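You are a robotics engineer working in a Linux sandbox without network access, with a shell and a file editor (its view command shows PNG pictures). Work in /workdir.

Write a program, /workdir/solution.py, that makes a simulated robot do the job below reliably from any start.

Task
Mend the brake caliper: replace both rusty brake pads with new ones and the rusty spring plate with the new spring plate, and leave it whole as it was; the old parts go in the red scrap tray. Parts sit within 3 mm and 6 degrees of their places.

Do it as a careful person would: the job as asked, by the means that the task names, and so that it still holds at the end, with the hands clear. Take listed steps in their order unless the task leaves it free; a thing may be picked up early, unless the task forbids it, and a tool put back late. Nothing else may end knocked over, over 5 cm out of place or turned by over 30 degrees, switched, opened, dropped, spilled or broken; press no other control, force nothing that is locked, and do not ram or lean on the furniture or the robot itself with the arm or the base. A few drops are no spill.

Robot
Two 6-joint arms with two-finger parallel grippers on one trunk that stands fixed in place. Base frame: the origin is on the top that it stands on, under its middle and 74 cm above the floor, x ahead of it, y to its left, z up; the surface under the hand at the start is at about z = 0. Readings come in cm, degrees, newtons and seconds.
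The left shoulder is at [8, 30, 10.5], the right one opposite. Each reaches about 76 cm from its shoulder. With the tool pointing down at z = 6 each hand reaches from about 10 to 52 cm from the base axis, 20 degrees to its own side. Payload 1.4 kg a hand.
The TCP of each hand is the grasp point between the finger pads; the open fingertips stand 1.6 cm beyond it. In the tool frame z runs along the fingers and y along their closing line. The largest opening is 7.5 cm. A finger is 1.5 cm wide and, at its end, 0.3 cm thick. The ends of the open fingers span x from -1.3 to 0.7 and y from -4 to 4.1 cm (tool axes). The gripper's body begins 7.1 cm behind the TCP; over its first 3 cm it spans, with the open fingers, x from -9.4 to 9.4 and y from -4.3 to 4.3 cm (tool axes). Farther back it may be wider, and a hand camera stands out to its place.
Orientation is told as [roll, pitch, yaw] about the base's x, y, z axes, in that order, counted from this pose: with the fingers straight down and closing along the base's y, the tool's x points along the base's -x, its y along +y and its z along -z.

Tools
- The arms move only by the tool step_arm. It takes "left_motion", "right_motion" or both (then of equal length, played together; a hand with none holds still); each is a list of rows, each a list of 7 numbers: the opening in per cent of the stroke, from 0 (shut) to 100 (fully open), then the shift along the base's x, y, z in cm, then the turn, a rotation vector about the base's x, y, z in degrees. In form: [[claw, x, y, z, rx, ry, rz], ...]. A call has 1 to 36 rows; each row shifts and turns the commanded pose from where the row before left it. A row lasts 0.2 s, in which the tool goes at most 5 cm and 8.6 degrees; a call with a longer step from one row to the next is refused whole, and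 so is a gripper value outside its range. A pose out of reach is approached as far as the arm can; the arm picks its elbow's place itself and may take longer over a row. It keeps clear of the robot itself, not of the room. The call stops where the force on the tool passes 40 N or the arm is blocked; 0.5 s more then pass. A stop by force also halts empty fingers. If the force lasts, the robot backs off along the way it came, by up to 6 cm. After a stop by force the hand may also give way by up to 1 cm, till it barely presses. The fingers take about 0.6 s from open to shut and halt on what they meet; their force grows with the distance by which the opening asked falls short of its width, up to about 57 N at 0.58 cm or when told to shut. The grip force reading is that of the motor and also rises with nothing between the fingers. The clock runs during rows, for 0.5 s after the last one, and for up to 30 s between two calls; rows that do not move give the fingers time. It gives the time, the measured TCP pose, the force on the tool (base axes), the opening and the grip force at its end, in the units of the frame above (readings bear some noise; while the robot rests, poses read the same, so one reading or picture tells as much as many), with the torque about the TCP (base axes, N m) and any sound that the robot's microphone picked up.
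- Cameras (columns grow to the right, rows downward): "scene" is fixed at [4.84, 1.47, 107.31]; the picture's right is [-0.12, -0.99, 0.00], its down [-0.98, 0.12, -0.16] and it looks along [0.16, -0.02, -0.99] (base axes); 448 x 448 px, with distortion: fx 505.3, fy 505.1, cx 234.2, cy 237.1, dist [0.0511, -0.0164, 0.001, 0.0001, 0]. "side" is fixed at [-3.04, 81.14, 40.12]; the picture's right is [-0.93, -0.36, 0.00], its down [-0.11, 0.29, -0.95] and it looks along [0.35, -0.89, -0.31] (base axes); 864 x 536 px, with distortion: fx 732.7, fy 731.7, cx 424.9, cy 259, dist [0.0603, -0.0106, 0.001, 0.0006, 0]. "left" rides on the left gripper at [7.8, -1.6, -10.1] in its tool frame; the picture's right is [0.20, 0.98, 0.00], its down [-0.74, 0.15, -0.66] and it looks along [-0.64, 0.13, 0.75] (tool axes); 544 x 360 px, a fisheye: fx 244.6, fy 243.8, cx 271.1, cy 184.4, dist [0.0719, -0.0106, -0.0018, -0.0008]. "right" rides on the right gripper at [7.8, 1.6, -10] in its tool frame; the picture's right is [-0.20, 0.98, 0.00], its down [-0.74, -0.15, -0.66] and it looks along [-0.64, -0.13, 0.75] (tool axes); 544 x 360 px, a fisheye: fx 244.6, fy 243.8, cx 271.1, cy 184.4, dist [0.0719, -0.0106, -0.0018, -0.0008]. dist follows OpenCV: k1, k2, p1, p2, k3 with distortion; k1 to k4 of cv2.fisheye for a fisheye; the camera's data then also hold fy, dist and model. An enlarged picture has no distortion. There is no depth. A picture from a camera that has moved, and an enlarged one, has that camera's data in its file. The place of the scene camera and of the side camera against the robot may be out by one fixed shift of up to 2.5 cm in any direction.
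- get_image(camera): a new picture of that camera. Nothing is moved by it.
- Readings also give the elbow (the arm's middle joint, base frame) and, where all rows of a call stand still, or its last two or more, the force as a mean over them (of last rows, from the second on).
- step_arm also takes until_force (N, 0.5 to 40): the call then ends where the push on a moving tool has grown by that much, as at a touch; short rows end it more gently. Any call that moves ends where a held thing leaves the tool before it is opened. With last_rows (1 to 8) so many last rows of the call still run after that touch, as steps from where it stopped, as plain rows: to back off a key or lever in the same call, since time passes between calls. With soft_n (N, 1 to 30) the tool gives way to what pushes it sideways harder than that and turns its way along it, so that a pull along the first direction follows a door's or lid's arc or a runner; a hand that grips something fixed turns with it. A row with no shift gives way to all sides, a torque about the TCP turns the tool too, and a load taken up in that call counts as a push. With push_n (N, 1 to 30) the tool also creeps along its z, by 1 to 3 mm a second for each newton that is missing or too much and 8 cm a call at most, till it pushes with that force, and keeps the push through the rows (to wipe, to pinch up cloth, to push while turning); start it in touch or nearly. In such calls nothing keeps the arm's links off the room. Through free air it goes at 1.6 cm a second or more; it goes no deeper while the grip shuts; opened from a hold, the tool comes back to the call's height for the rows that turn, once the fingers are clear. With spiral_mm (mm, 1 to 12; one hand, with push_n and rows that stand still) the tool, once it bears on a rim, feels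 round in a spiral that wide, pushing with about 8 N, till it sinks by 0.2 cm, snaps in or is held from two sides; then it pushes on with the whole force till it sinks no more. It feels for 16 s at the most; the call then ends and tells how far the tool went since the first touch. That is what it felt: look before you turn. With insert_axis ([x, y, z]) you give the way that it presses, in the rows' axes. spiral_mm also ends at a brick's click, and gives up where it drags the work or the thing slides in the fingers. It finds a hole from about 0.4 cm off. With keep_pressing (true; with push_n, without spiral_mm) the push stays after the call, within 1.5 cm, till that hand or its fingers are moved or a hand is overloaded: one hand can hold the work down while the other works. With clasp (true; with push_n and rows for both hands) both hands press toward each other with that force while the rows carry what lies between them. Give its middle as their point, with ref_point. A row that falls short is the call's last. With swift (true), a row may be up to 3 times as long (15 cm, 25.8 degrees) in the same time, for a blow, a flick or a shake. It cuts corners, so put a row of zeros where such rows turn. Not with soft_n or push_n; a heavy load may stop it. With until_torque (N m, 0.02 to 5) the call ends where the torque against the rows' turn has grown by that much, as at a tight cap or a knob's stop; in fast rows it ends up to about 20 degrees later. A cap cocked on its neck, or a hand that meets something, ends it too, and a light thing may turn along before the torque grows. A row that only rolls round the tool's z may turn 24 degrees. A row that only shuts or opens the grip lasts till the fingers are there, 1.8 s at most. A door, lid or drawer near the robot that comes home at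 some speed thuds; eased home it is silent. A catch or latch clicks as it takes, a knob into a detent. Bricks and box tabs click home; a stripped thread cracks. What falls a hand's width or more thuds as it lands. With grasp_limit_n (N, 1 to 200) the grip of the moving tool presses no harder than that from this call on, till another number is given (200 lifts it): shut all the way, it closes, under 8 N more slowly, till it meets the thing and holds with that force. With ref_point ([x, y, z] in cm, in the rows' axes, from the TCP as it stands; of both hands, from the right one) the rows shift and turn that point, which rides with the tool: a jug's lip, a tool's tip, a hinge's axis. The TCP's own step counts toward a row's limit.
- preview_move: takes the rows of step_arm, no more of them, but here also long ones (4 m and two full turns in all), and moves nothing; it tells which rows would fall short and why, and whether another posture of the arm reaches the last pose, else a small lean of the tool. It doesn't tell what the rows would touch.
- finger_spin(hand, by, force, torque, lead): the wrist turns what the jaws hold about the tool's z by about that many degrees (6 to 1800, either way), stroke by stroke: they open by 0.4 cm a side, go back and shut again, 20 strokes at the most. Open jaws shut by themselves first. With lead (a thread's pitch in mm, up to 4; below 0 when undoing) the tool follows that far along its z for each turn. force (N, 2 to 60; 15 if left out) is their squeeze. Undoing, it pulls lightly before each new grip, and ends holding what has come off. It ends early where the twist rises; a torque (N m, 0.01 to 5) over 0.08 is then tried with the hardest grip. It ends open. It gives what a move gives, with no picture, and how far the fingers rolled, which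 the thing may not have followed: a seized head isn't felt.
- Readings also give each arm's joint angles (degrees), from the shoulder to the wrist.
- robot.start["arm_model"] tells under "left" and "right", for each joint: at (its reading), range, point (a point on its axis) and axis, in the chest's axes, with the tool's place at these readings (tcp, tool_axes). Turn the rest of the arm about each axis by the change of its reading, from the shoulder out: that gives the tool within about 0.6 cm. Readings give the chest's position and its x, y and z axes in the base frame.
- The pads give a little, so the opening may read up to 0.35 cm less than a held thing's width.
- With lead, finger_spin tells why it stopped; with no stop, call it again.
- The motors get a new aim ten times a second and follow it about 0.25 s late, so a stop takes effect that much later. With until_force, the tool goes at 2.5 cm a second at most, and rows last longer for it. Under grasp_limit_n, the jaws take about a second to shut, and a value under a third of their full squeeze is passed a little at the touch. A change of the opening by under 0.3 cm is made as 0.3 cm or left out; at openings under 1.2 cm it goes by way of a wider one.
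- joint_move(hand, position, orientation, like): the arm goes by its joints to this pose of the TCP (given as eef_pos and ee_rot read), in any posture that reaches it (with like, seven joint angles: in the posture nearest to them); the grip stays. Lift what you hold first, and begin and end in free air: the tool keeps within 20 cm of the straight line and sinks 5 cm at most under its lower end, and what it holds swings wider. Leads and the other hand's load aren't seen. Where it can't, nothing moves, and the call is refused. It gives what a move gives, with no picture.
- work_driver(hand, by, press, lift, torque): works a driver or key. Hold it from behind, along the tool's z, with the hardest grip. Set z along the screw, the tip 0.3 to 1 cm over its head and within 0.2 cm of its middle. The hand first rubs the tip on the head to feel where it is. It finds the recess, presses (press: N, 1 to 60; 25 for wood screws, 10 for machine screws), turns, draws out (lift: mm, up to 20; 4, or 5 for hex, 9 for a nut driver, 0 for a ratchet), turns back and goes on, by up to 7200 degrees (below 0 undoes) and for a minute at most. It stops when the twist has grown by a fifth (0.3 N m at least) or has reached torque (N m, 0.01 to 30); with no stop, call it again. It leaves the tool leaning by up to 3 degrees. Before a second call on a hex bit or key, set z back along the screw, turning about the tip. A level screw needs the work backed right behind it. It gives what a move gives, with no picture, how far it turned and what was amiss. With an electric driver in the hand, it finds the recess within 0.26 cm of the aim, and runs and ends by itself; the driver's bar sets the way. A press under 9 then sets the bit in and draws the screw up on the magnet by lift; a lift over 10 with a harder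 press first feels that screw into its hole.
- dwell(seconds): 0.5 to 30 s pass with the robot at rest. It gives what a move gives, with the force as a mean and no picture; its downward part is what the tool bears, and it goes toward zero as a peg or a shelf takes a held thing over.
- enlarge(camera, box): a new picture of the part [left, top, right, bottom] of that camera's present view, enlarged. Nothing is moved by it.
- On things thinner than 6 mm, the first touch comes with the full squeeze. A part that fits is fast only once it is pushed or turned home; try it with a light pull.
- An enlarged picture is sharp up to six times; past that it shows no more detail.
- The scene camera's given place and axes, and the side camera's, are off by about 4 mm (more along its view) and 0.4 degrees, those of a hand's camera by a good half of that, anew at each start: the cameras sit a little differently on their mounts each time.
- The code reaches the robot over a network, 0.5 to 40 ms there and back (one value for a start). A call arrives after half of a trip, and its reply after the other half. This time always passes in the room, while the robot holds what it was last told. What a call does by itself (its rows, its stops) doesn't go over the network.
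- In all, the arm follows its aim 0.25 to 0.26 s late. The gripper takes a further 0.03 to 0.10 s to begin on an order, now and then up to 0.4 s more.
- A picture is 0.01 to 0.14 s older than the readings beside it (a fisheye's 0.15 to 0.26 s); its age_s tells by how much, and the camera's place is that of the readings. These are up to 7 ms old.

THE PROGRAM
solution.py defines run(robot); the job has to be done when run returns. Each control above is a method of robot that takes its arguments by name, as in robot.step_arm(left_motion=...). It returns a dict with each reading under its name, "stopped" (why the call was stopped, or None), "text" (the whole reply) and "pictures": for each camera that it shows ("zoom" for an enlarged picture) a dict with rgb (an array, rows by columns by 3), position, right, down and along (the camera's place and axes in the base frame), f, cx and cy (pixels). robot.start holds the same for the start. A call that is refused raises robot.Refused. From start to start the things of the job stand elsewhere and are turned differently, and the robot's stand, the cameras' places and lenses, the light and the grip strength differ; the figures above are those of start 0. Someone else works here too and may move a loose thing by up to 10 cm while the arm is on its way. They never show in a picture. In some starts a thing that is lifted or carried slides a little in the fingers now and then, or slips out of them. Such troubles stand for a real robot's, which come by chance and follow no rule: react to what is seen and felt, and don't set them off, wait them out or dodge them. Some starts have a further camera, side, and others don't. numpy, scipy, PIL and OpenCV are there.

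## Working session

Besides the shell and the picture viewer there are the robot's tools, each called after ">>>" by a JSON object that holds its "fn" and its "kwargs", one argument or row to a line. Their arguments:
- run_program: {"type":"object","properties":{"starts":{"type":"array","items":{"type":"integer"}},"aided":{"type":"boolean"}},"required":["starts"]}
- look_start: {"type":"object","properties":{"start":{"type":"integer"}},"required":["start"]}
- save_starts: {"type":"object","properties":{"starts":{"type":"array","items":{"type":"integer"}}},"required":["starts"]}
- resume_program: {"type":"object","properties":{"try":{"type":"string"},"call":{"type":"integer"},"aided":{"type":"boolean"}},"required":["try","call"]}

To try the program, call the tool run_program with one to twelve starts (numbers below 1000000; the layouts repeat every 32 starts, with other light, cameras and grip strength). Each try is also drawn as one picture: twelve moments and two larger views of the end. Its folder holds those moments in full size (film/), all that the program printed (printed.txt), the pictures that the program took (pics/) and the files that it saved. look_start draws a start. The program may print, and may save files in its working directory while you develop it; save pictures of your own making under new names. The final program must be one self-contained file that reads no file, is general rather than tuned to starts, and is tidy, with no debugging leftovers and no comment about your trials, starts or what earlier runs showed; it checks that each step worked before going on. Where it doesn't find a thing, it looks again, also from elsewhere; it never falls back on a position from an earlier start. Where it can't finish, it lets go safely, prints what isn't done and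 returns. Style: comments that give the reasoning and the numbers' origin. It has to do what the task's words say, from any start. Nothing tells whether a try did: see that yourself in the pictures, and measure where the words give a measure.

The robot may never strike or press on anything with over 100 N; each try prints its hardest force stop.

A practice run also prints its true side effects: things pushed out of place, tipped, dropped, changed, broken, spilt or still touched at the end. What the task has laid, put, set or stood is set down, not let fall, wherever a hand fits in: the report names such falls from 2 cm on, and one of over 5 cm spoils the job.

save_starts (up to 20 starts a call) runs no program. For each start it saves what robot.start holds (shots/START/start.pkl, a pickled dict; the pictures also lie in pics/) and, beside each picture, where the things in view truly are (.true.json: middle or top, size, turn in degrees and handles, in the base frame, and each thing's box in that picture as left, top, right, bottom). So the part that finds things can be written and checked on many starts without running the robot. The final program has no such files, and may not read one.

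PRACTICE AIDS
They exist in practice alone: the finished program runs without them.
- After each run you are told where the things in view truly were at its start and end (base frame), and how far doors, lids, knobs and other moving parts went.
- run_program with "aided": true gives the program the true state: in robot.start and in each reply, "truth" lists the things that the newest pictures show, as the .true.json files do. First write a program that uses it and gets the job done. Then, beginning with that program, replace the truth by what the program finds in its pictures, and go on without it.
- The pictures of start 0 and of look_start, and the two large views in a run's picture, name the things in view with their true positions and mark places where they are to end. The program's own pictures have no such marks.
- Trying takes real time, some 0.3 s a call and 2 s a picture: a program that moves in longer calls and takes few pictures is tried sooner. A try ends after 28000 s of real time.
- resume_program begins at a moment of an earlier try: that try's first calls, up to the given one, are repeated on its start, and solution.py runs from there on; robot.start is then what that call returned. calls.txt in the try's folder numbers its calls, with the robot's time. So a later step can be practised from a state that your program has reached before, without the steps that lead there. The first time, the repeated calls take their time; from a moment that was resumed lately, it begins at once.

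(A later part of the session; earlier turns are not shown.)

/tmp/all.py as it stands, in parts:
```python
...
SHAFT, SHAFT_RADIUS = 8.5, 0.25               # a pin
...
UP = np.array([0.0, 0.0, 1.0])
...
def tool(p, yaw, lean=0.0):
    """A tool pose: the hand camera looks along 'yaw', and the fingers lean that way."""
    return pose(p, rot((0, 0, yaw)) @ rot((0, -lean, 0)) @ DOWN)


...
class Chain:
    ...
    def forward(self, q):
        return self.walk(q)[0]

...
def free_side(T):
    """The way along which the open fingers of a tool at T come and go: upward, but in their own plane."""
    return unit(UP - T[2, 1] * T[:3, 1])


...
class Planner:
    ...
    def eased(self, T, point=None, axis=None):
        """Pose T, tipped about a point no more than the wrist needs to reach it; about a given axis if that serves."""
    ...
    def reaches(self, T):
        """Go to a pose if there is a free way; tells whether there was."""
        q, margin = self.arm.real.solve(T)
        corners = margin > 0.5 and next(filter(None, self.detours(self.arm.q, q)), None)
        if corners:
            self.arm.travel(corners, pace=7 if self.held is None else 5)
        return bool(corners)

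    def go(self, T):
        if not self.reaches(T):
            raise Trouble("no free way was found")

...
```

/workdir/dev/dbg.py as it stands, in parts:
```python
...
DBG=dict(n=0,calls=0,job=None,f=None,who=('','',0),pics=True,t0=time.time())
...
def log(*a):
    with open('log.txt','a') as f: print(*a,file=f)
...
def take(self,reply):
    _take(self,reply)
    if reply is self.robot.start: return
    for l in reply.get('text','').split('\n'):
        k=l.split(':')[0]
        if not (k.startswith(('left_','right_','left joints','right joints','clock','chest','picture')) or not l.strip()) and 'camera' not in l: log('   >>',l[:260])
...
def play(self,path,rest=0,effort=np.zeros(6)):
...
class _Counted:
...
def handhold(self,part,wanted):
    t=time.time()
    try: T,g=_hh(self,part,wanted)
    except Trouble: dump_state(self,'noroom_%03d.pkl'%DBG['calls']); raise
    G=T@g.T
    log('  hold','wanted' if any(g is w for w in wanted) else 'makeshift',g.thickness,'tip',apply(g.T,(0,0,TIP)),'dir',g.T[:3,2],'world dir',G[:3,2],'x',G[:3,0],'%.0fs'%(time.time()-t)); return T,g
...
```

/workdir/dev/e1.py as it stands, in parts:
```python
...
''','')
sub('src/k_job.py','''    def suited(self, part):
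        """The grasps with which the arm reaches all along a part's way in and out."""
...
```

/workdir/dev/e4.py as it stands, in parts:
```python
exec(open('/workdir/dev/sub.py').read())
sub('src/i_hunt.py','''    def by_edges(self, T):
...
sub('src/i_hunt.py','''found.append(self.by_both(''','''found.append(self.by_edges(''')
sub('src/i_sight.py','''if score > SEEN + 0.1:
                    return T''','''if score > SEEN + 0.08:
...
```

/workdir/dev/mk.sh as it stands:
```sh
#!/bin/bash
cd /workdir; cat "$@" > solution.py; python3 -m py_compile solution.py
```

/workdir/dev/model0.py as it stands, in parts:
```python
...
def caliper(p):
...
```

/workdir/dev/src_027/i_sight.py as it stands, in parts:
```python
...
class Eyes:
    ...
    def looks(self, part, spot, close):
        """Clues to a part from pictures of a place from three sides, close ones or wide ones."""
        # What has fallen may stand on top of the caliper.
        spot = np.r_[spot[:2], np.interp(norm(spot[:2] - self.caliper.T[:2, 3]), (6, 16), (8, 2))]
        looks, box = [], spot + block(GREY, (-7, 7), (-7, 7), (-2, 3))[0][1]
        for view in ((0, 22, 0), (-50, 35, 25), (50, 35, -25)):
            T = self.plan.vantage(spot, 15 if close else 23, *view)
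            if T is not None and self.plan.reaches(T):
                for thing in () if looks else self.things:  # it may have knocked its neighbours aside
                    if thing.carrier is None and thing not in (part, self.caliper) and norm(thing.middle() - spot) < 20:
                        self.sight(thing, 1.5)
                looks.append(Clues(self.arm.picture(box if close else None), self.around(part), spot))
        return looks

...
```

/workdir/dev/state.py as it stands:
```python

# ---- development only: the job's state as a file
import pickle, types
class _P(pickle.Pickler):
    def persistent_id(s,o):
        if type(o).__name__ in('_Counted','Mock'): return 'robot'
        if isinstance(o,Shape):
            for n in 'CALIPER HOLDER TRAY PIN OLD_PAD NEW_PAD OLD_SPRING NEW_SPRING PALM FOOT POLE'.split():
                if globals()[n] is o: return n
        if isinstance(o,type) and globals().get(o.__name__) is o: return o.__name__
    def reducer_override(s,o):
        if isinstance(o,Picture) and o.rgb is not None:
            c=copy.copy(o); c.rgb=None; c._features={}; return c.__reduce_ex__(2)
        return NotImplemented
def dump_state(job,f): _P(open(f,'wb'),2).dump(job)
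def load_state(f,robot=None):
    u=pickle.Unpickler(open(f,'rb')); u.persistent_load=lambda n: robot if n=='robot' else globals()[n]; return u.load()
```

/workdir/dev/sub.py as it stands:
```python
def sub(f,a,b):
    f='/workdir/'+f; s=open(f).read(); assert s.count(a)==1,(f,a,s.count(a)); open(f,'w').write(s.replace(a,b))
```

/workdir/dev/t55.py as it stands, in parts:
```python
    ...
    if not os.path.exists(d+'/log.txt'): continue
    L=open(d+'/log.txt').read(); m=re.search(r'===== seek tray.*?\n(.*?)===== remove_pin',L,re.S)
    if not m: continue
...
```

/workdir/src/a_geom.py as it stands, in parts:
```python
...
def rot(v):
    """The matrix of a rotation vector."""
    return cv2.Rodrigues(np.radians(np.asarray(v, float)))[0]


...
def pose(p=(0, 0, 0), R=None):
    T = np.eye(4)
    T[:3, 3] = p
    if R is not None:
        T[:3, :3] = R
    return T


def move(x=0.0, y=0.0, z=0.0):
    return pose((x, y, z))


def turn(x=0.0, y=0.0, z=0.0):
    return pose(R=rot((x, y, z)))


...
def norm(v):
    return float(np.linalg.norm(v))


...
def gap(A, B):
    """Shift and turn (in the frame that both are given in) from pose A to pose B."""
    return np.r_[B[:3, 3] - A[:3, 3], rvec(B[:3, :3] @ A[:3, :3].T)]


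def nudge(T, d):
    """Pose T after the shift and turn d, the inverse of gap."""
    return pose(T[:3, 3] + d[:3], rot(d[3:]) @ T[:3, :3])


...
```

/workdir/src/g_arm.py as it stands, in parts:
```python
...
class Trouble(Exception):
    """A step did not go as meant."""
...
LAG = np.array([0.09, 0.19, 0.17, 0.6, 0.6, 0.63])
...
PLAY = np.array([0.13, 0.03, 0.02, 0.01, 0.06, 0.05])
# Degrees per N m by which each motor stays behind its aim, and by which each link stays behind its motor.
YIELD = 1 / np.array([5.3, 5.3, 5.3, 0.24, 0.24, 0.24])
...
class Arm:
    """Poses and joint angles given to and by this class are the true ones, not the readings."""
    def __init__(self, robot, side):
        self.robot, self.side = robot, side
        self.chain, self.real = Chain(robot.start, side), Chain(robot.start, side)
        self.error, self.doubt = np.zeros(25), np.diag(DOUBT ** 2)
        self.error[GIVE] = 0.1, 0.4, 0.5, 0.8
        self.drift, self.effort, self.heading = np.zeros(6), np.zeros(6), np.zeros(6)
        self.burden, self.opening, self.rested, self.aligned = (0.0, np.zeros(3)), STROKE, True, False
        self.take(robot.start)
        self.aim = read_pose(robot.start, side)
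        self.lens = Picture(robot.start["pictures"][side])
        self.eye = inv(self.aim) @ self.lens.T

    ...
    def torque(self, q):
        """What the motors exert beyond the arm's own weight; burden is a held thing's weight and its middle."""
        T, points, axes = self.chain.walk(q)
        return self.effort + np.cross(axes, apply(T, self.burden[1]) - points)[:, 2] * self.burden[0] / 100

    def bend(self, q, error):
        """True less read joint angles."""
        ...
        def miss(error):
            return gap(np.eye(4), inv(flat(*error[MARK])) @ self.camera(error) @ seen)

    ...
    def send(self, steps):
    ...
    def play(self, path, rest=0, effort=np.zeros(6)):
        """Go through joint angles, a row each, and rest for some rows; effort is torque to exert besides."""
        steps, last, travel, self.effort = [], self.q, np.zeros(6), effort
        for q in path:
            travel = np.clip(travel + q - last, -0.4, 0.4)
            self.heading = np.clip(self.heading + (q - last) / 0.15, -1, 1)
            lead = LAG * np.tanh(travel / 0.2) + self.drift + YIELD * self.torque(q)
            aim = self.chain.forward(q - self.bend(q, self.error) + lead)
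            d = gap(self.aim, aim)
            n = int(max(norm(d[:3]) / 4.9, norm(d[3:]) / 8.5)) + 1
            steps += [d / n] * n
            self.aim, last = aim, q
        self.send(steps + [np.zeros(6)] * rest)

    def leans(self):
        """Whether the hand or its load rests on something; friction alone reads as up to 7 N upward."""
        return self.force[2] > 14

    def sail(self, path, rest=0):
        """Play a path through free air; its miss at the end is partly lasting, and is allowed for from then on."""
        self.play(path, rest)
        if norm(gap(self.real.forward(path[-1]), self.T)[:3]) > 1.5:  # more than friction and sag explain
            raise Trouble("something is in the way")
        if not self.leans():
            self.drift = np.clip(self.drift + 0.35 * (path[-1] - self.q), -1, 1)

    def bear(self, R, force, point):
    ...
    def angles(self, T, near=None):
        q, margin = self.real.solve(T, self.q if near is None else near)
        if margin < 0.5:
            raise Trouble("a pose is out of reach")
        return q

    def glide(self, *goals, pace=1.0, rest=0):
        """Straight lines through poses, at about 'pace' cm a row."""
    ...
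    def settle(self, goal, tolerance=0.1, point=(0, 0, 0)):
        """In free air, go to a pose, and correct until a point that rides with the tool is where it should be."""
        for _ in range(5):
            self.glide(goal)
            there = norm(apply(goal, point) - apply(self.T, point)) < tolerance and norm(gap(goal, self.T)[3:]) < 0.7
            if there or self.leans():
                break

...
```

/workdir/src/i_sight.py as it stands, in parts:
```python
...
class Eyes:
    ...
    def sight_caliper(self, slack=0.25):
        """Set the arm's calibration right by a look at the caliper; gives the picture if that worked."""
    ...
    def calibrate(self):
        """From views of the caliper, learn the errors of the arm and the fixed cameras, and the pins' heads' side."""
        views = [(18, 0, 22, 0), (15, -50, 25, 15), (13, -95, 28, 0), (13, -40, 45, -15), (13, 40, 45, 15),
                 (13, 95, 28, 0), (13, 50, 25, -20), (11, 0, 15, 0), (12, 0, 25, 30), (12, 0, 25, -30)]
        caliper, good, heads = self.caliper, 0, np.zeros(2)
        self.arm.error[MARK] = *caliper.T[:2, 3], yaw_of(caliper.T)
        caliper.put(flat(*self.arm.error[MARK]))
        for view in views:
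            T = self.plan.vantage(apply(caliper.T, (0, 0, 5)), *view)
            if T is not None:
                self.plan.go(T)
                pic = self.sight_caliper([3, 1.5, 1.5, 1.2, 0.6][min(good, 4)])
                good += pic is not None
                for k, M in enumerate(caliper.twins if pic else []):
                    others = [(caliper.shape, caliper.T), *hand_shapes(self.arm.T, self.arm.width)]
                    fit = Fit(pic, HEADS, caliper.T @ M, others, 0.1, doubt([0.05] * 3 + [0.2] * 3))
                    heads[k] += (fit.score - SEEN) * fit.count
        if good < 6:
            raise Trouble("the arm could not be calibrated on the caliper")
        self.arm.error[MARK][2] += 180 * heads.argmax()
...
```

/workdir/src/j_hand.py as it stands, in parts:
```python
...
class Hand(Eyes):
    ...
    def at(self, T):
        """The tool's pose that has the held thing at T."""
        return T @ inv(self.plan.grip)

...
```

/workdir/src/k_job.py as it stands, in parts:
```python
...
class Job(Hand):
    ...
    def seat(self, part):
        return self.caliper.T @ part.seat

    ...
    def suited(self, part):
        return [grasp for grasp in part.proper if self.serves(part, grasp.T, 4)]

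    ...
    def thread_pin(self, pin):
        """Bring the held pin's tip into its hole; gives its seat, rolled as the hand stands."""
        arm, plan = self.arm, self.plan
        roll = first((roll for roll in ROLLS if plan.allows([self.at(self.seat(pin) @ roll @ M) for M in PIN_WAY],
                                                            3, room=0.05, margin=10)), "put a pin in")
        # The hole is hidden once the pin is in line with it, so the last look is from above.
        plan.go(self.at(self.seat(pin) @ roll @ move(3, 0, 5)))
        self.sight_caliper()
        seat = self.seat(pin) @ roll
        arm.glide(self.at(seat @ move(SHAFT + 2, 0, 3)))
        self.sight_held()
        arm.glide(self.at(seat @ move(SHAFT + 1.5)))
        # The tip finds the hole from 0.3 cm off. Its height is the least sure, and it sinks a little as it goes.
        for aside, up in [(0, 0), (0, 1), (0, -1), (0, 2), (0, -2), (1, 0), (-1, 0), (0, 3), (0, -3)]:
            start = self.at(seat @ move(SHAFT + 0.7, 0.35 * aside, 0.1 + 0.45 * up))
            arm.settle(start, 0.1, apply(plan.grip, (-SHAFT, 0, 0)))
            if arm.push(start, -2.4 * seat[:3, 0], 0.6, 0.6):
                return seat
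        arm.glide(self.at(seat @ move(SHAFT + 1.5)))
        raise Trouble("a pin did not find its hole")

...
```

```bash
cd /workdir; cut -c1-200 runs/037_start240/log.txt | head -70
```

```text
  hold wanted 1.6 tip [0.  0.  1.9] dir [ 0.31  0.   -0.95] world dir [-0.12  0.29 -0.95] x [ 0.37 -0.87 -0.31] 0s
    travel    sail   T [-42.77  15.51   7.99] e [ 0.11  0.02 -0.02] [-0.3 -0.7 -0.6] f [ 6. -9. -2.] w 2.78  #1
      miss [-0.03 -0.94  1.73 -1.4  -0.55 -0.48] drift [-0.12 -0.69  1.   -1.    0.02 -0.66] aim-read [-0.05 -1.12  2.73 -2.15  0.16 -0.41] [-0.12 -0.    0.3  -0.56  0.33 -0.31]
    glide     sail   T [-42.81  15.68   6.21] e [0.07 0.18 0.1 ] [-0.3 -0.3  0.1] f [-8. 11.  2.] w 2.78  #2
      miss [ 0.17 -1.11  2.25 -1.64  0.03  0.31] drift [-0.06 -1.    1.   -1.    0.03 -0.55] aim-read [ 0.04 -1.98  3.42 -3.21 -0.53 -0.96] [ 0.09 -0.24 -0.1  -1.95  0.01 -1.09]
    glide     sail   T [-42.96  15.83   6.58] e [-0.08  0.33  0.47] [ 0.5  0.4 -0. ] f [-8. 10.  2.] w 2.78  #3
      miss [ 0.16 -0.22  1.37 -0.49  0.04  0.12] drift [-0.   -1.    1.   -1.    0.04 -0.51] aim-read [ 0.16 -1.41  2.54 -2.06  0.16  0.14] [ 0.1  -0.   -0.01 -0.88  0.26  0.01]
    glide     sail   T [-43.08  15.77   6.59] e [-0.2   0.27  0.48] [ 0.4  0.5 -0.1] f [-4.  5. -2.] w 2.78  #4
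      miss [ 0.04 -0.39  1.71 -0.67  0.1  -0.09] drift [ 0.01 -1.    1.   -1.    0.08 -0.54] aim-read [ 0.09 -1.54  2.88 -2.24  0.27 -0.26] [-0.01  0.04  0.04 -0.89  0.47 -0.28]
    glide     sail   T [-43.03  15.82   6.61] e [-0.15  0.32  0.49] [ 0.4  0.5 -0.1] f [-2.  2. -2.] w 2.78  #5
      miss [ 0.13 -0.44  1.83 -0.76  0.16 -0.03] drift [ 0.06 -1.    1.   -1.    0.13 -0.55] aim-read [ 0.16 -1.62  3.   -2.33  0.51 -0.83] [-0.07  0.03  0.03 -0.97  0.85 -0.83]
    glide     sail   T [-43.3   16.11   7.1 ] e [-0.42  0.61  0.99] [ 1.5  0.8 -0.1] f [  7. -10.  -3.] w 2.78  #6
      miss [-0.07 -0.37  2.71 -0.61 -0.32 -0.1 ] drift [ 0.03 -1.    1.   -1.    0.02 -0.58] aim-read [ 0.04 -1.56  3.88 -2.19  0.21 -0.73] [-0.01  0.43  0.5   0.08  0.37 -0.68]
    glide     sail   T [-43.34  16.13   7.17] e [-0.46  0.63  1.06] [ 1.3  1.1 -0. ] f [-2.  3.  2.] w 2.78  #7
      miss [ 0.05 -0.65  3.35 -1.05  0.11 -0.04] drift [ 0.05 -1.    1.   -1.    0.06 -0.6 ] aim-read [ 0.05 -1.83  4.52 -2.63 -0.42 -0.92] [ 0.17  0.43  0.56 -0.12 -0.16 -1.03]
    glide     sail   T [-43.07  15.85   6.81] e [-0.2   0.35  0.7 ] [ 0.7  0.5 -0.1] f [ 3. -4. -2.] w 2.78  #8
      miss [ 0.04 -0.36  2.12 -0.91 -0.07 -0.09] drift [ 0.06 -1.    1.   -1.    0.03 -0.63] aim-read [ 0.11 -1.54  3.29 -2.48  0.3  -0.83] [-0.04  0.08  0.23 -0.77  0.61 -0.83]
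    glide     sail   T [-43.05  15.72   6.61] e [-0.17  0.22  0.5 ] [ 0.3  0.3 -0.1] f [-7. 11.  2.] w 2.78  #9
      miss [ 0.   -0.49  1.96 -1.01  0.01 -0.1 ] drift [ 0.06 -1.    1.   -1.    0.04 -0.66] aim-read [ 0.08 -1.67  3.13 -2.58 -0.17 -1.  ] [ 0.05 -0.05  0.03 -1.26  0.26 -1.08]
    glide     sail   T [-43.13  15.76   6.76] e [-0.25  0.27  0.65] [0.6 0.4 0. ] f [ 2. -3. -3.] w 2.78  #10
      miss [-0.06 -0.42  2.13 -1.   -0.04 -0.01] drift [ 0.04 -1.    1.   -1.    0.02 -0.67] aim-read [ 0.   -1.6   3.3  -2.57  0.01 -0.98] [-0.06  0.04  0.17 -0.99  0.4  -0.93]
    glide     sail   T [-43.06  15.8    6.72] e [-0.18  0.3   0.6 ] [ 0.5  0.4 -0.1] f [-6.  8.  3.] w 2.78  #11
      miss [ 0.05 -0.42  2.04 -0.95  0.02 -0.03] drift [ 0.06 -1.    1.   -1.    0.03 -0.68] aim-read [ 0.06 -1.6   3.21 -2.52 -0.09 -0.73] [ 0.03  0.02  0.13 -1.01  0.25 -0.78]
clock: 510.6
left_eef_pos: [19.76, 47.64, 28.36]
left_ee_rot: [0.3, -33.2, 52.1]
left_ft_force: [-0.1, 0.2, -0.1]
left_moment: [0.02, 0.02, -0.02]
left_finger_gap: 7.51
left_gripper_force: 0.1
left_joint angles: [-51.7, -19.9, 0.0, 85.6, 81.1, 90.5, 0.3]
left_elbow: [1.7, 24.5, 35.32]
right_eef_pos: [12.87, 17.94, 6.57]
right_ee_rot: [1.8, -16.3, 110.0]
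right_ft_force: [1.9, 9.7, 3.4]
right_moment: [-0.05, 0.0, -0.02]
right_finger_gap: 2.78
right_gripper_force: 0.0
right_joint angles: [81.1, 47.4, 0.0, 50.4, 68.6, 80.7, -28.0]
right_elbow: [9.32, -8.81, 28.41]
right joints allow a turn about the tool's z of: [150.0, -90.0]
chest position: [-0.01, -0.01, 10.49]
chest axes: [[1.0, 0.0, 0.0], [0.0, 1.0, 0.0], [0.0, 0.0, 1.0]]
    glide     sail   T [-40.04  12.85   6.59] e [-0.02  0.16  0.48] [0.1 0.  0.1] f [-6.  8.  1.] w 2.78  #12
      miss [ 0.1  -0.21  1.43 -1.16  0.04  0.21] drift [ 0.09 -1.    1.   -1.    0.04 -0.61] aim-read [ 0.07 -1.4   2.59 -2.73 -0.4  -1.08] [ 0.08 -0.16  0.1  -1.72  0.16 -1.2 ]
    glide     sail   T [-40.19  12.82   6.57] e [-0.17  0.12  0.46] [0.5 0.2 0.2] f [-6. 10.  1.] w 2.78  #13
      miss [-0.12  0.09  0.85 -0.45 -0.08  0.12] drift [ 0.05 -0.97  1.   -1.    0.01 -0.56] aim-read [ 0.02 -1.06  2.01 -2.02  0.08 -0.  ] [-0.02 -0.03  0.1  -1.04  0.26  0.  ]
    glide     sail   T [-40.18  12.83   6.5 ] e [-0.16  0.14  0.39] [0.4 0.2 0.2] f [-5.  8.  2.] w 2.78  #14
      miss [-0.08  0.04  0.77 -0.34 -0.03  0.08] drift [ 0.02 -0.96  1.   -1.    0.   -0.53] aim-read [-0.07 -0.86  1.93 -1.91 -0.24 -0.15] [ 0.   -0.01  0.21 -0.88 -0.05 -0.12]
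    glide     sail   T [-37.27   9.91   6.28] e [-0.1   0.01  0.17] [0.2 0.3 0.1] f [-5.  7.  0.] w 2.78  #15
      miss [-0.07  0.23  0.01  0.11  0.11  0.02] drift [ 0.   -0.87  1.   -0.96  0.04 -0.53] aim-read [-0.13 -0.91  1.18 -1.46 -0.43 -1.13] [-0.07 -0.15 -0.11 -1.4   0.11 -1.05]
    glide     sail   T [-37.26  10.01   6.32] e [-0.09  0.12  0.21] [0.3 0.2 0.1] f [ 4. -6. -2.] w 2.78  #16
      miss [-0.01  0.07  0.34 -0.06  0.03  0.09] drift [-0.   -0.85  1.   -0.98  0.05 -0.5 ] aim-read [-0.04 -0.65  1.35 -0.71  0.36 -0.37] [-0.1   0.32  0.18  0.01  0.44 -0.24]
    glide     sail   T [-37.29   9.97   6.36] e [-0.13  0.07  0.25] [0.3 0.2 0.1] f [-2.  3.  1.] w 2.78  #17
      miss [-0.08  0.14  0.32 -0.09  0.02  0.05] drift [-0.03 -0.8   1.   -1.    0.06 -0.48] aim-read [-0.09 -0.64  1.49 -1.22  0.15 -0.2 ] [-0.09  0.17  0.23 -0.37  0.26 -0.07]
    glide     sail   T [-34.61  18.64   6.62] e [-0.19  0.23  0.51] [0.7 0.2 0.1] f [ 4. -9. -2.] w 2.78  #18
      miss [-0.11 -0.    1.08 -0.38 -0.07  0.01] drift [-0.07 -0.8   1.   -1.    0.03 -0.47] aim-read [-0.23 -0.62  1.92 -0.79 -0.59 -1.08] [ 0.05  0.37  0.39  0.14 -0.45 -0.92]
    glide     sail   T [-34.56  18.71   6.65] e [-0.14  0.3   0.54] [0.6 0.3 0. ] f [-1.  2.  3.] w 2.78  #19
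      miss [ 0.01 -0.2   1.5  -0.64  0.01  0.05] drift [-0.07 -0.87  1.   -1.    0.04 -0.46] aim-read [-0.11 -1.01  2.67 -2.21 -0.16 -0.39] [-0.03  0.09  0.4  -0.63  0.14 -0.3 ]
    glide     sail   T [-34.58  18.86   6.78] e [-0.16  0.45  0.67] [0.9 0.5 0.1] f [  4. -10.  -3.] w 2.78  #20
      miss [ 0.08 -0.27  1.87 -0.65  0.08  0.16] drift [-0.04 -0.96  1.   -1.    0.06 -0.4 ] aim-read [ 0.02 -1.28  3.03 -2.22  0.15 -0.16] [ 0.03  0.21  0.37 -0.42  0.33 -0.14]
TROUBLE a pose is out of reach @<module>,run,glide,angles #20
```

```bash
cd /workdir; cat > dev/resume.py <<'E'


# ---- development only: go on from a saved state
def plane(self,q): return rot(self.chain.axes[0]*q[0])
def play2(self, path, rest=0, effort=np.zeros(6)):
    steps, last, travel, self.effort = [], self.q, np.zeros(6), effort
    for q in path:
        travel = np.clip(travel + q - last, -0.4, 0.4)
        self.heading = np.clip(self.heading + (q - last) / 0.15, -1, 1)
        lead = LAG * np.tanh(travel / 0.2) + YIELD * self.torque(q)
        aim = nudge(self.chain.forward(q - self.bend(q, self.error) + lead),(self.drift@plane(self,q).T).ravel())
        d = gap(self.aim, aim)
        n = int(max(norm(d[:3]) / 4.9, norm(d[3:]) / 8.5)) + 1
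        steps += [d / n] * n
        self.aim, last = aim, q
    self.send(steps + [np.zeros(6)] * rest)
def sail2(self,path,rest=0):
    self.play(path,rest); miss=gap(self.T,self.real.forward(path[-1])).reshape(2,3)
    lim=np.array([[.8],[1.5]])
    self.drift=np.clip(self.drift+.35*miss@plane(self,path[-1]),-lim,lim)
def run(robot):
    DBG['t0']=time.time(); robot=_Counted(robot); j=load_state('/workdir/runs/036_start240/state_360.pkl',robot)
    a=j.arm; aim=a.aim; a.take(robot.start); a.aim=aim; a.opening=a.width; b=j.bench
    T,g=j.handhold(b.spring,j.suited(b.spring)); G=T@g.T
    C=j.caliper.T; pin=b.pins[0]; pad=b.pads[0]
    goals=[('spring',pose(3.6*free_side(G))@G,-UP),('pad',move(z=6)@j.seat(pad)@j.suited(pad)[0].T,-UP),
           ('pin',j.seat(pin)@move(10,0,5)@pin.proper[0].T,-C[:3,0]),('tray',tool((55,-42,10),-15,45),-UP),
           ('seat',j.plan.eased(move(z=6)@j.seat(b.spring)@j.suited(b.spring)[0].T),-UP),('bench',tool((30,-45,6),-60,10),-UP),
           ('pin2',j.seat(b.pins[1])@move(10,0,5)@pin.proper[0].T,-C[:3,0])]
    res={}
    for rep in range(3):
      for name in ('joint','cart'):
        Arm.play,Arm.sail=(_play,SAIL) if name=='joint' else (play2,sail2)
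        a.drift=np.zeros(6) if name=='joint' else np.zeros((2,3))
        for n,G,way in goals:
            try:
                j.plan.go(move(z=1.5)@G); e0=gap(move(z=1.5)@G,a.T); c=DBG['calls']
                a.settle(G,.1); e1=gap(G,a.T); c=DBG['calls']-c; es=[]
                for k in (1,2,3):
                    H=pose(.5*k*way)@G; a.play([a.angles(H)]); es.append(gap(H,a.T))
                es=np.array(es); r=[norm(e0[:3]),c,norm(e1[:3]),norm(e1[3:]),np.linalg.norm(es[:,:3],axis=1).max(),np.linalg.norm(es[:,3:],axis=1).max()]
                res.setdefault((n,name),[]).append(r); log(name,n,np.array(r),a.drift.ravel(),a.q[2])
            except Trouble as t: log(name,n,t)
    for k in sorted(res): log(k,np.mean(res[k],0))
SAIL=Arm.sail
E
dev/mk.sh src/*.py dev/state.py dev/dbg.py dev/resume.py
```

```text
(no output)
```

>>> {"fn": "resume_program", "kwargs": {
  "try": "036_start240",
  "call": 360
}}

```text
start 240: the program ran to its end; ended at 876 s after 290 calls; force stops 0; side effects: none; picture: runs/038_start240/film.png
truly, at the start (base frame, cm): new blue brake pad middle [15.8, -9.5, 4.8], turned -61.0 degrees; new blue brake pad middle [13.1, -4.6, 4.8], turned 119.0 degrees; new spring plate middle [12.0, 19.0, 1.7], turned 114.0 degrees; pad pin middle [29.4, -25.6, 8.4], turned -45.0 degrees; pad pin middle [34.8, -20.2, 8.4], turned -45.0 degrees; rusty brake pad middle [32.8, -23.6, 7.2], turned -45.0 degrees; rusty brake pad middle [30.2, -21.0, 7.2], turned 135.0 degrees; rusty spring plate middle [31.5, -22.3, 8.9], turned -45.0 degrees; red scrap tray inside top [56.2, -42.1, 0.4], turned -45.0 degrees; pad paste tub middle [26.2, 31.8, 2.8], turned -57.0 degrees; caliper cleaner aerosol middle [17.7, 41.7,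 10.0], turned -37.0 degrees; pad holder middle [14.5, -7.0, 1.2], turned -61.0 degrees; red scrap tray middle [56.2, -42.1, 1.8], turned -45.0 degrees; leaflet middle [58.1, -5.0, 13.3], turned -47.0 degrees; sleeve case middle [67.5, 46.5, 16.8], turned 140.0 degrees; sleeve case lid middle [66.5, 45.4, 22.3], turned to -0.0 degrees (shut 0.0, open 105.0)
truly, at the end (base frame, cm): new blue brake pad middle [32.7, -23.6, 7.2], turned -45.0 degrees; new blue brake pad middle [30.2, -21.0, 7.2], turned 135.0 degrees; new spring plate middle [12.0, 19.0, 1.7], turned 114.0 degrees; pad pin middle [26.1, -3.3, 0.5], turned 140.0 degrees; pad pin middle [26.0, -41.2, 0.5], turned -115.0 degrees; rusty brake pad middle [64.1, -42.0, 1.2], turned -45.0 degrees; rusty brake pad middle [56.1, -49.3, 1.2], turned 135.0 degrees; rusty spring plate middle [47.5, -40.9, 2.1], turned -45.0 degrees; red scrap tray inside top [56.2, -42.1, 0.4], turned -45.0 degrees; caliper cleaner aerosol middle [17.7, 41.7, 10.0], turned -37.0 degrees; red scrap tray middle [56.2, -42.1, 1.8], turned -45.0 degrees; pad paste tub middle [26.2, 31.8, 2.8], turned -57.0 degrees; pad holder middle [14.4, -6.9, 1.2], turned -60.0 degrees
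truly, parts that move: sleeve case lid turns from 0 (shut) to 105 (open) degrees: -0 at the start, -0 to -0 on the way, -0 at the end
```

```bash
cd /workdir; cut -c1-200 runs/038_start240/log.txt | tail -44
```

```text
joint spring [0.72 5.   0.83 0.63 0.74 0.64] [ 0.   -1.    1.   -1.   -0.11 -0.44] 53.04183999808442
joint pad [0.47 5.   0.19 0.25 0.39 0.32] [-0.11 -0.63  1.   -1.    0.01 -0.55] 100.51755579159315
joint pin [0.39 5.   0.16 0.16 0.21 0.3 ] [-0.1  -0.38  1.   -1.    0.21 -0.73] 77.2165733367677
joint tray [0.43 3.   0.05 0.21 0.28 0.41] [-0.04 -0.12  0.78 -0.82  0.16 -0.61] 95.21963280476862
joint seat [0.29 3.   0.05 0.21 0.1  0.16] [-0.08 -0.07  1.   -0.99  0.21 -0.69] 99.56313949928837
joint bench [0.33 2.   0.08 0.24 0.15 0.31] [ 0.15  0.23  0.68 -1.    0.37 -0.45] 116.41552673305041
TROUBLE no free way was found @_run_code,<module>,run,go #145
joint pin2 no free way was found
cart spring [0.49 5.   0.18 0.17 0.16 0.22] [-0.06 -0.05 -0.36 -0.25 -0.42  0.5 ] 53.617677850066876
cart pad [0.15 2.   0.09 0.29 0.19 0.34] [ 0.04 -0.07 -0.44 -0.29 -0.52  0.45] 101.18811754984453
cart pin [0.29 3.   0.09 0.08 0.17 0.53] [ 0.07 -0.06 -0.47 -0.27 -0.25  0.59] 77.5354969718306
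cart tray [0.15 4.   0.09 0.09 0.28 0.41] [-0.05 -0.02 -0.35 -0.47 -0.21  0.37] 94.79437907929385
cart seat [0.43 5.   0.14 0.22 0.2  0.25] [-0.   -0.03 -0.56 -0.35  0.15  0.54] 99.70524152359467
cart bench [0.32 3.   0.07 0.08 0.12 0.39] [-0.01 -0.14 -0.5  -0.31  0.05  0.44] 116.25977125626736
TROUBLE no free way was found @_run_code,<module>,run,go #192
cart pin2 no free way was found
joint spring [0.73 5.   0.92 1.03 1.01 0.9 ] [ 0.22 -1.    1.   -1.    0.21 -0.29] 52.478412695417624
joint pad [0.64 5.   0.59 0.81 0.7  0.68] [ 0.03 -1.    1.   -1.    0.25 -0.44] 100.22984627232488
joint pin [0.82 5.   0.51 0.76 0.47 0.78] [-0.   -0.5   1.   -1.    0.19 -0.72] 76.81183475474626
joint tray [0.58 5.   0.17 0.15 0.23 0.69] [ 0.05  0.14  1.   -1.    0.32 -0.68] 94.22400951632147
joint seat [0.24 5.   0.22 0.53 0.25 0.42] [ 0.1  -0.11  1.   -0.99  0.29 -0.64] 99.29972271308125
joint bench [0.2  4.   0.03 0.25 0.22 0.38] [ 0.13  0.34  0.81 -1.    0.27 -0.65] 115.85137808236334
TROUBLE no free way was found @_run_code,<module>,run,go #246
joint pin2 no free way was found
cart spring [0.94 2.   0.1  0.39 0.28 0.25] [ 0.04  0.03 -0.39 -0.24 -0.52  0.48] 52.6239030849942
cart pad [0.37 5.   0.12 0.25 0.13 0.35] [-0.1   0.03 -0.68 -0.29 -0.58  0.55] 101.72940265741008
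cart pin [0.13 3.   0.07 0.21 0.26 0.28] [-0.01 -0.08 -0.54 -0.31 -0.29  0.65] 76.86759895683547
cart tray [0.22 3.   0.03 0.19 0.14 0.29] [-0.03 -0.03 -0.58 -0.5  -0.3   0.47] 94.97292226234268
cart seat [0.14 1.   0.07 0.21 0.12 0.45] [-0.05 -0.01 -0.54 -0.38 -0.04  0.5 ] 99.96681792998426
cart bench [0.13 5.   0.02 0.06 0.17 0.17] [ 0.05 -0.09 -0.7  -0.39 -0.05  0.45] 116.06089274539971
TROUBLE no free way was found @_run_code,<module>,run,go #290
cart pin2 no free way was found
('bench', 'cart') [0.22 4.   0.05 0.06 0.15 0.26]
('bench', 'joint') [0.31 2.67 0.04 0.25 0.17 0.31]
('pad', 'cart') [0.29 3.33 0.1  0.25 0.14 0.28]
('pad', 'joint') [0.48 5.   0.3  0.42 0.43 0.4 ]
('pin', 'cart') [0.22 3.67 0.09 0.16 0.22 0.38]
('pin', 'joint') [0.51 5.   0.26 0.39 0.27 0.51]
('seat', 'cart') [0.26 3.   0.09 0.22 0.18 0.35]
('seat', 'joint') [0.26 3.67 0.12 0.33 0.15 0.26]
('spring', 'cart') [0.71 4.   0.13 0.23 0.23 0.32]
('spring', 'joint') [0.56 5.   0.8  0.75 0.77 0.61]
('tray', 'cart') [0.15 3.33 0.07 0.16 0.19 0.3 ]
('tray', 'joint') [0.41 4.33 0.11 0.2  0.27 0.48]
```

```bash
cd /workdir; cat > /tmp/e2.py <<'E'
exec(open('dev/sub.py').read())
sub('src/g_arm.py','''        self.drift, self.effort, self.heading = np.zeros(6), np.zeros(6), np.zeros(6)
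''','''        self.drift, self.effort, self.heading = np.zeros((2, 3)), np.zeros(6), np.zeros(6)
''')
sub('src/g_arm.py','''            lead = LAG * np.tanh(travel / 0.2) + self.drift + YIELD * self.torque(q)
            aim = self.chain.forward(q - self.bend(q, self.error) + lead)
''','''            lead = LAG * np.tanh(travel / 0.2) + YIELD * self.torque(q)
            aim = self.chain.forward(q - self.bend(q, self.error) + lead)
            aim = nudge(aim, (self.drift @ self.swing(q).T).ravel())
''')
sub('src/g_arm.py','''    def leans(self):
''','''    def swing(self, q):
        """The axes that turn with the first joint; in these, the arm's sag is much the same everywhere."""
        return rot(self.chain.axes[0] * q[0])

    def leans(self):
''')
sub('src/g_arm.py','''        if norm(gap(self.real.forward(path[-1]), self.T)[:3]) > 1.5:  # more than friction and sag explain
            raise Trouble("something is in the way")
        if not self.leans():
            self.drift = np.clip(self.drift + 0.35 * (path[-1] - self.q), -1, 1)
''','''        miss = gap(self.T, self.real.forward(path[-1])).reshape(2, 3)
        if norm(miss[0]) > 1.5:  # more than friction and sag explain
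            raise Trouble("something is in the way")
        if not self.leans():
            self.drift = np.clip(self.drift + 0.35 * miss @ self.swing(path[-1]), -SAG, SAG)
''')
sub('src/g_arm.py','''# Degrees per N m by which each motor''','''# The most by which the tool comes to rest off its aim in free air: as a shift, and as a turn.
SAG = np.array([[1.2], [2.0]])
# Degrees per N m by which each motor''')
sub('src/k_job.py','''        arm.glide(self.at(seat @ move(SHAFT + 2, 0, 3)))
''','''        arm.glide(plan.eased(self.at(seat @ move(SHAFT + 2, 0, 3))))
''')
E
python3 /tmp/e2.py; grep -n "drift" src/*.py dev/mock.py dev/dbg.py | cut -c1-150; dev/mk.sh src/*.py dev/state.py dev/dbg.py; timeout 300 python3 dev/mock.py 1 8 16 20; awk 'length>120{print FILENAME":"FNR": "length}' src/*.py
cp -r src dev/src_039; rm dev/views.pkl
```

```text
src/g_arm.py:35:        self.drift, self.effort, self.heading = np.zeros((2, 3)), np.zeros(6), np.zeros(6)
src/g_arm.py:135:            aim = nudge(aim, (self.drift @ self.swing(q).T).ravel())
src/g_arm.py:157:            self.drift = np.clip(self.drift + 0.35 * miss @ self.swing(path[-1]), -SAG, SAG)
1 7s 253 1138 ['pin[16, 0]', 'pin[39, 50]', '[-8, -6]', '[9, 6]', '[9, -6]']
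8 6s 254 1099 ['pin[33, -43]', 'pin[23, -54]', '[-8, -6]', '[10, 5]', '[10, -6]', 'begin near leaflet 2.7']
16 6s 260 1105 ['pin[29, -50]', 'pin[20, -54]', '[-8, -6]', '[10, 5]', '[10, -6]']
20 7s 253 1144 ['pin[33, -40]', 'pin[29, -53]', '[-5, -9]', '[4, 10]', '[2, 1]']
```

```bash
cd /workdir; python3 - <<'E'
exec(open('dev/sub.py').read())
sub('src/i_sight.py','''            if T is not None:
                self.plan.go(T)
                pic = self.sight_caliper(''','''            if T is not None and self.plan.reaches(T):
                pic = self.sight_caliper(''')
import glob,re,numpy as np
rows=[]
for f in glob.glob('runs/0[23][056]_start*/log.txt'):
    L=open(f).read().split('===== remove_pin')[0]
    e=[np.linalg.norm(np.array(m.split(),float)) for m in re.findall(r'travel [TH] \[.*?\] e \[(.*?)\]',L)]
    if e: rows.append((round(max(e),2),f.split('/')[1]))
print(sorted(rows)[-6:])
E
dev/mk.sh src/*.py dev/state.py dev/dbg.py; timeout 100 python3 dev/mock.py 4; df -h /workdir | tail -1
```

```text
[(np.float64(0.39), '036_start237'), (np.float64(0.43), '026_start148'), (np.float64(0.44), '036_start240'), (np.float64(0.48), '035_start202'), (np.float64(0.51), '020_start5'), (np.float64(0.56), '025_start98')]
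4 6s 251 1078 ['pin[29, -50]', 'pin[19, 6]', '[-8, -6]', '[10, 5]', '[10, -6]']
/dev/vda        252G  6.7G   75G   9% /
```

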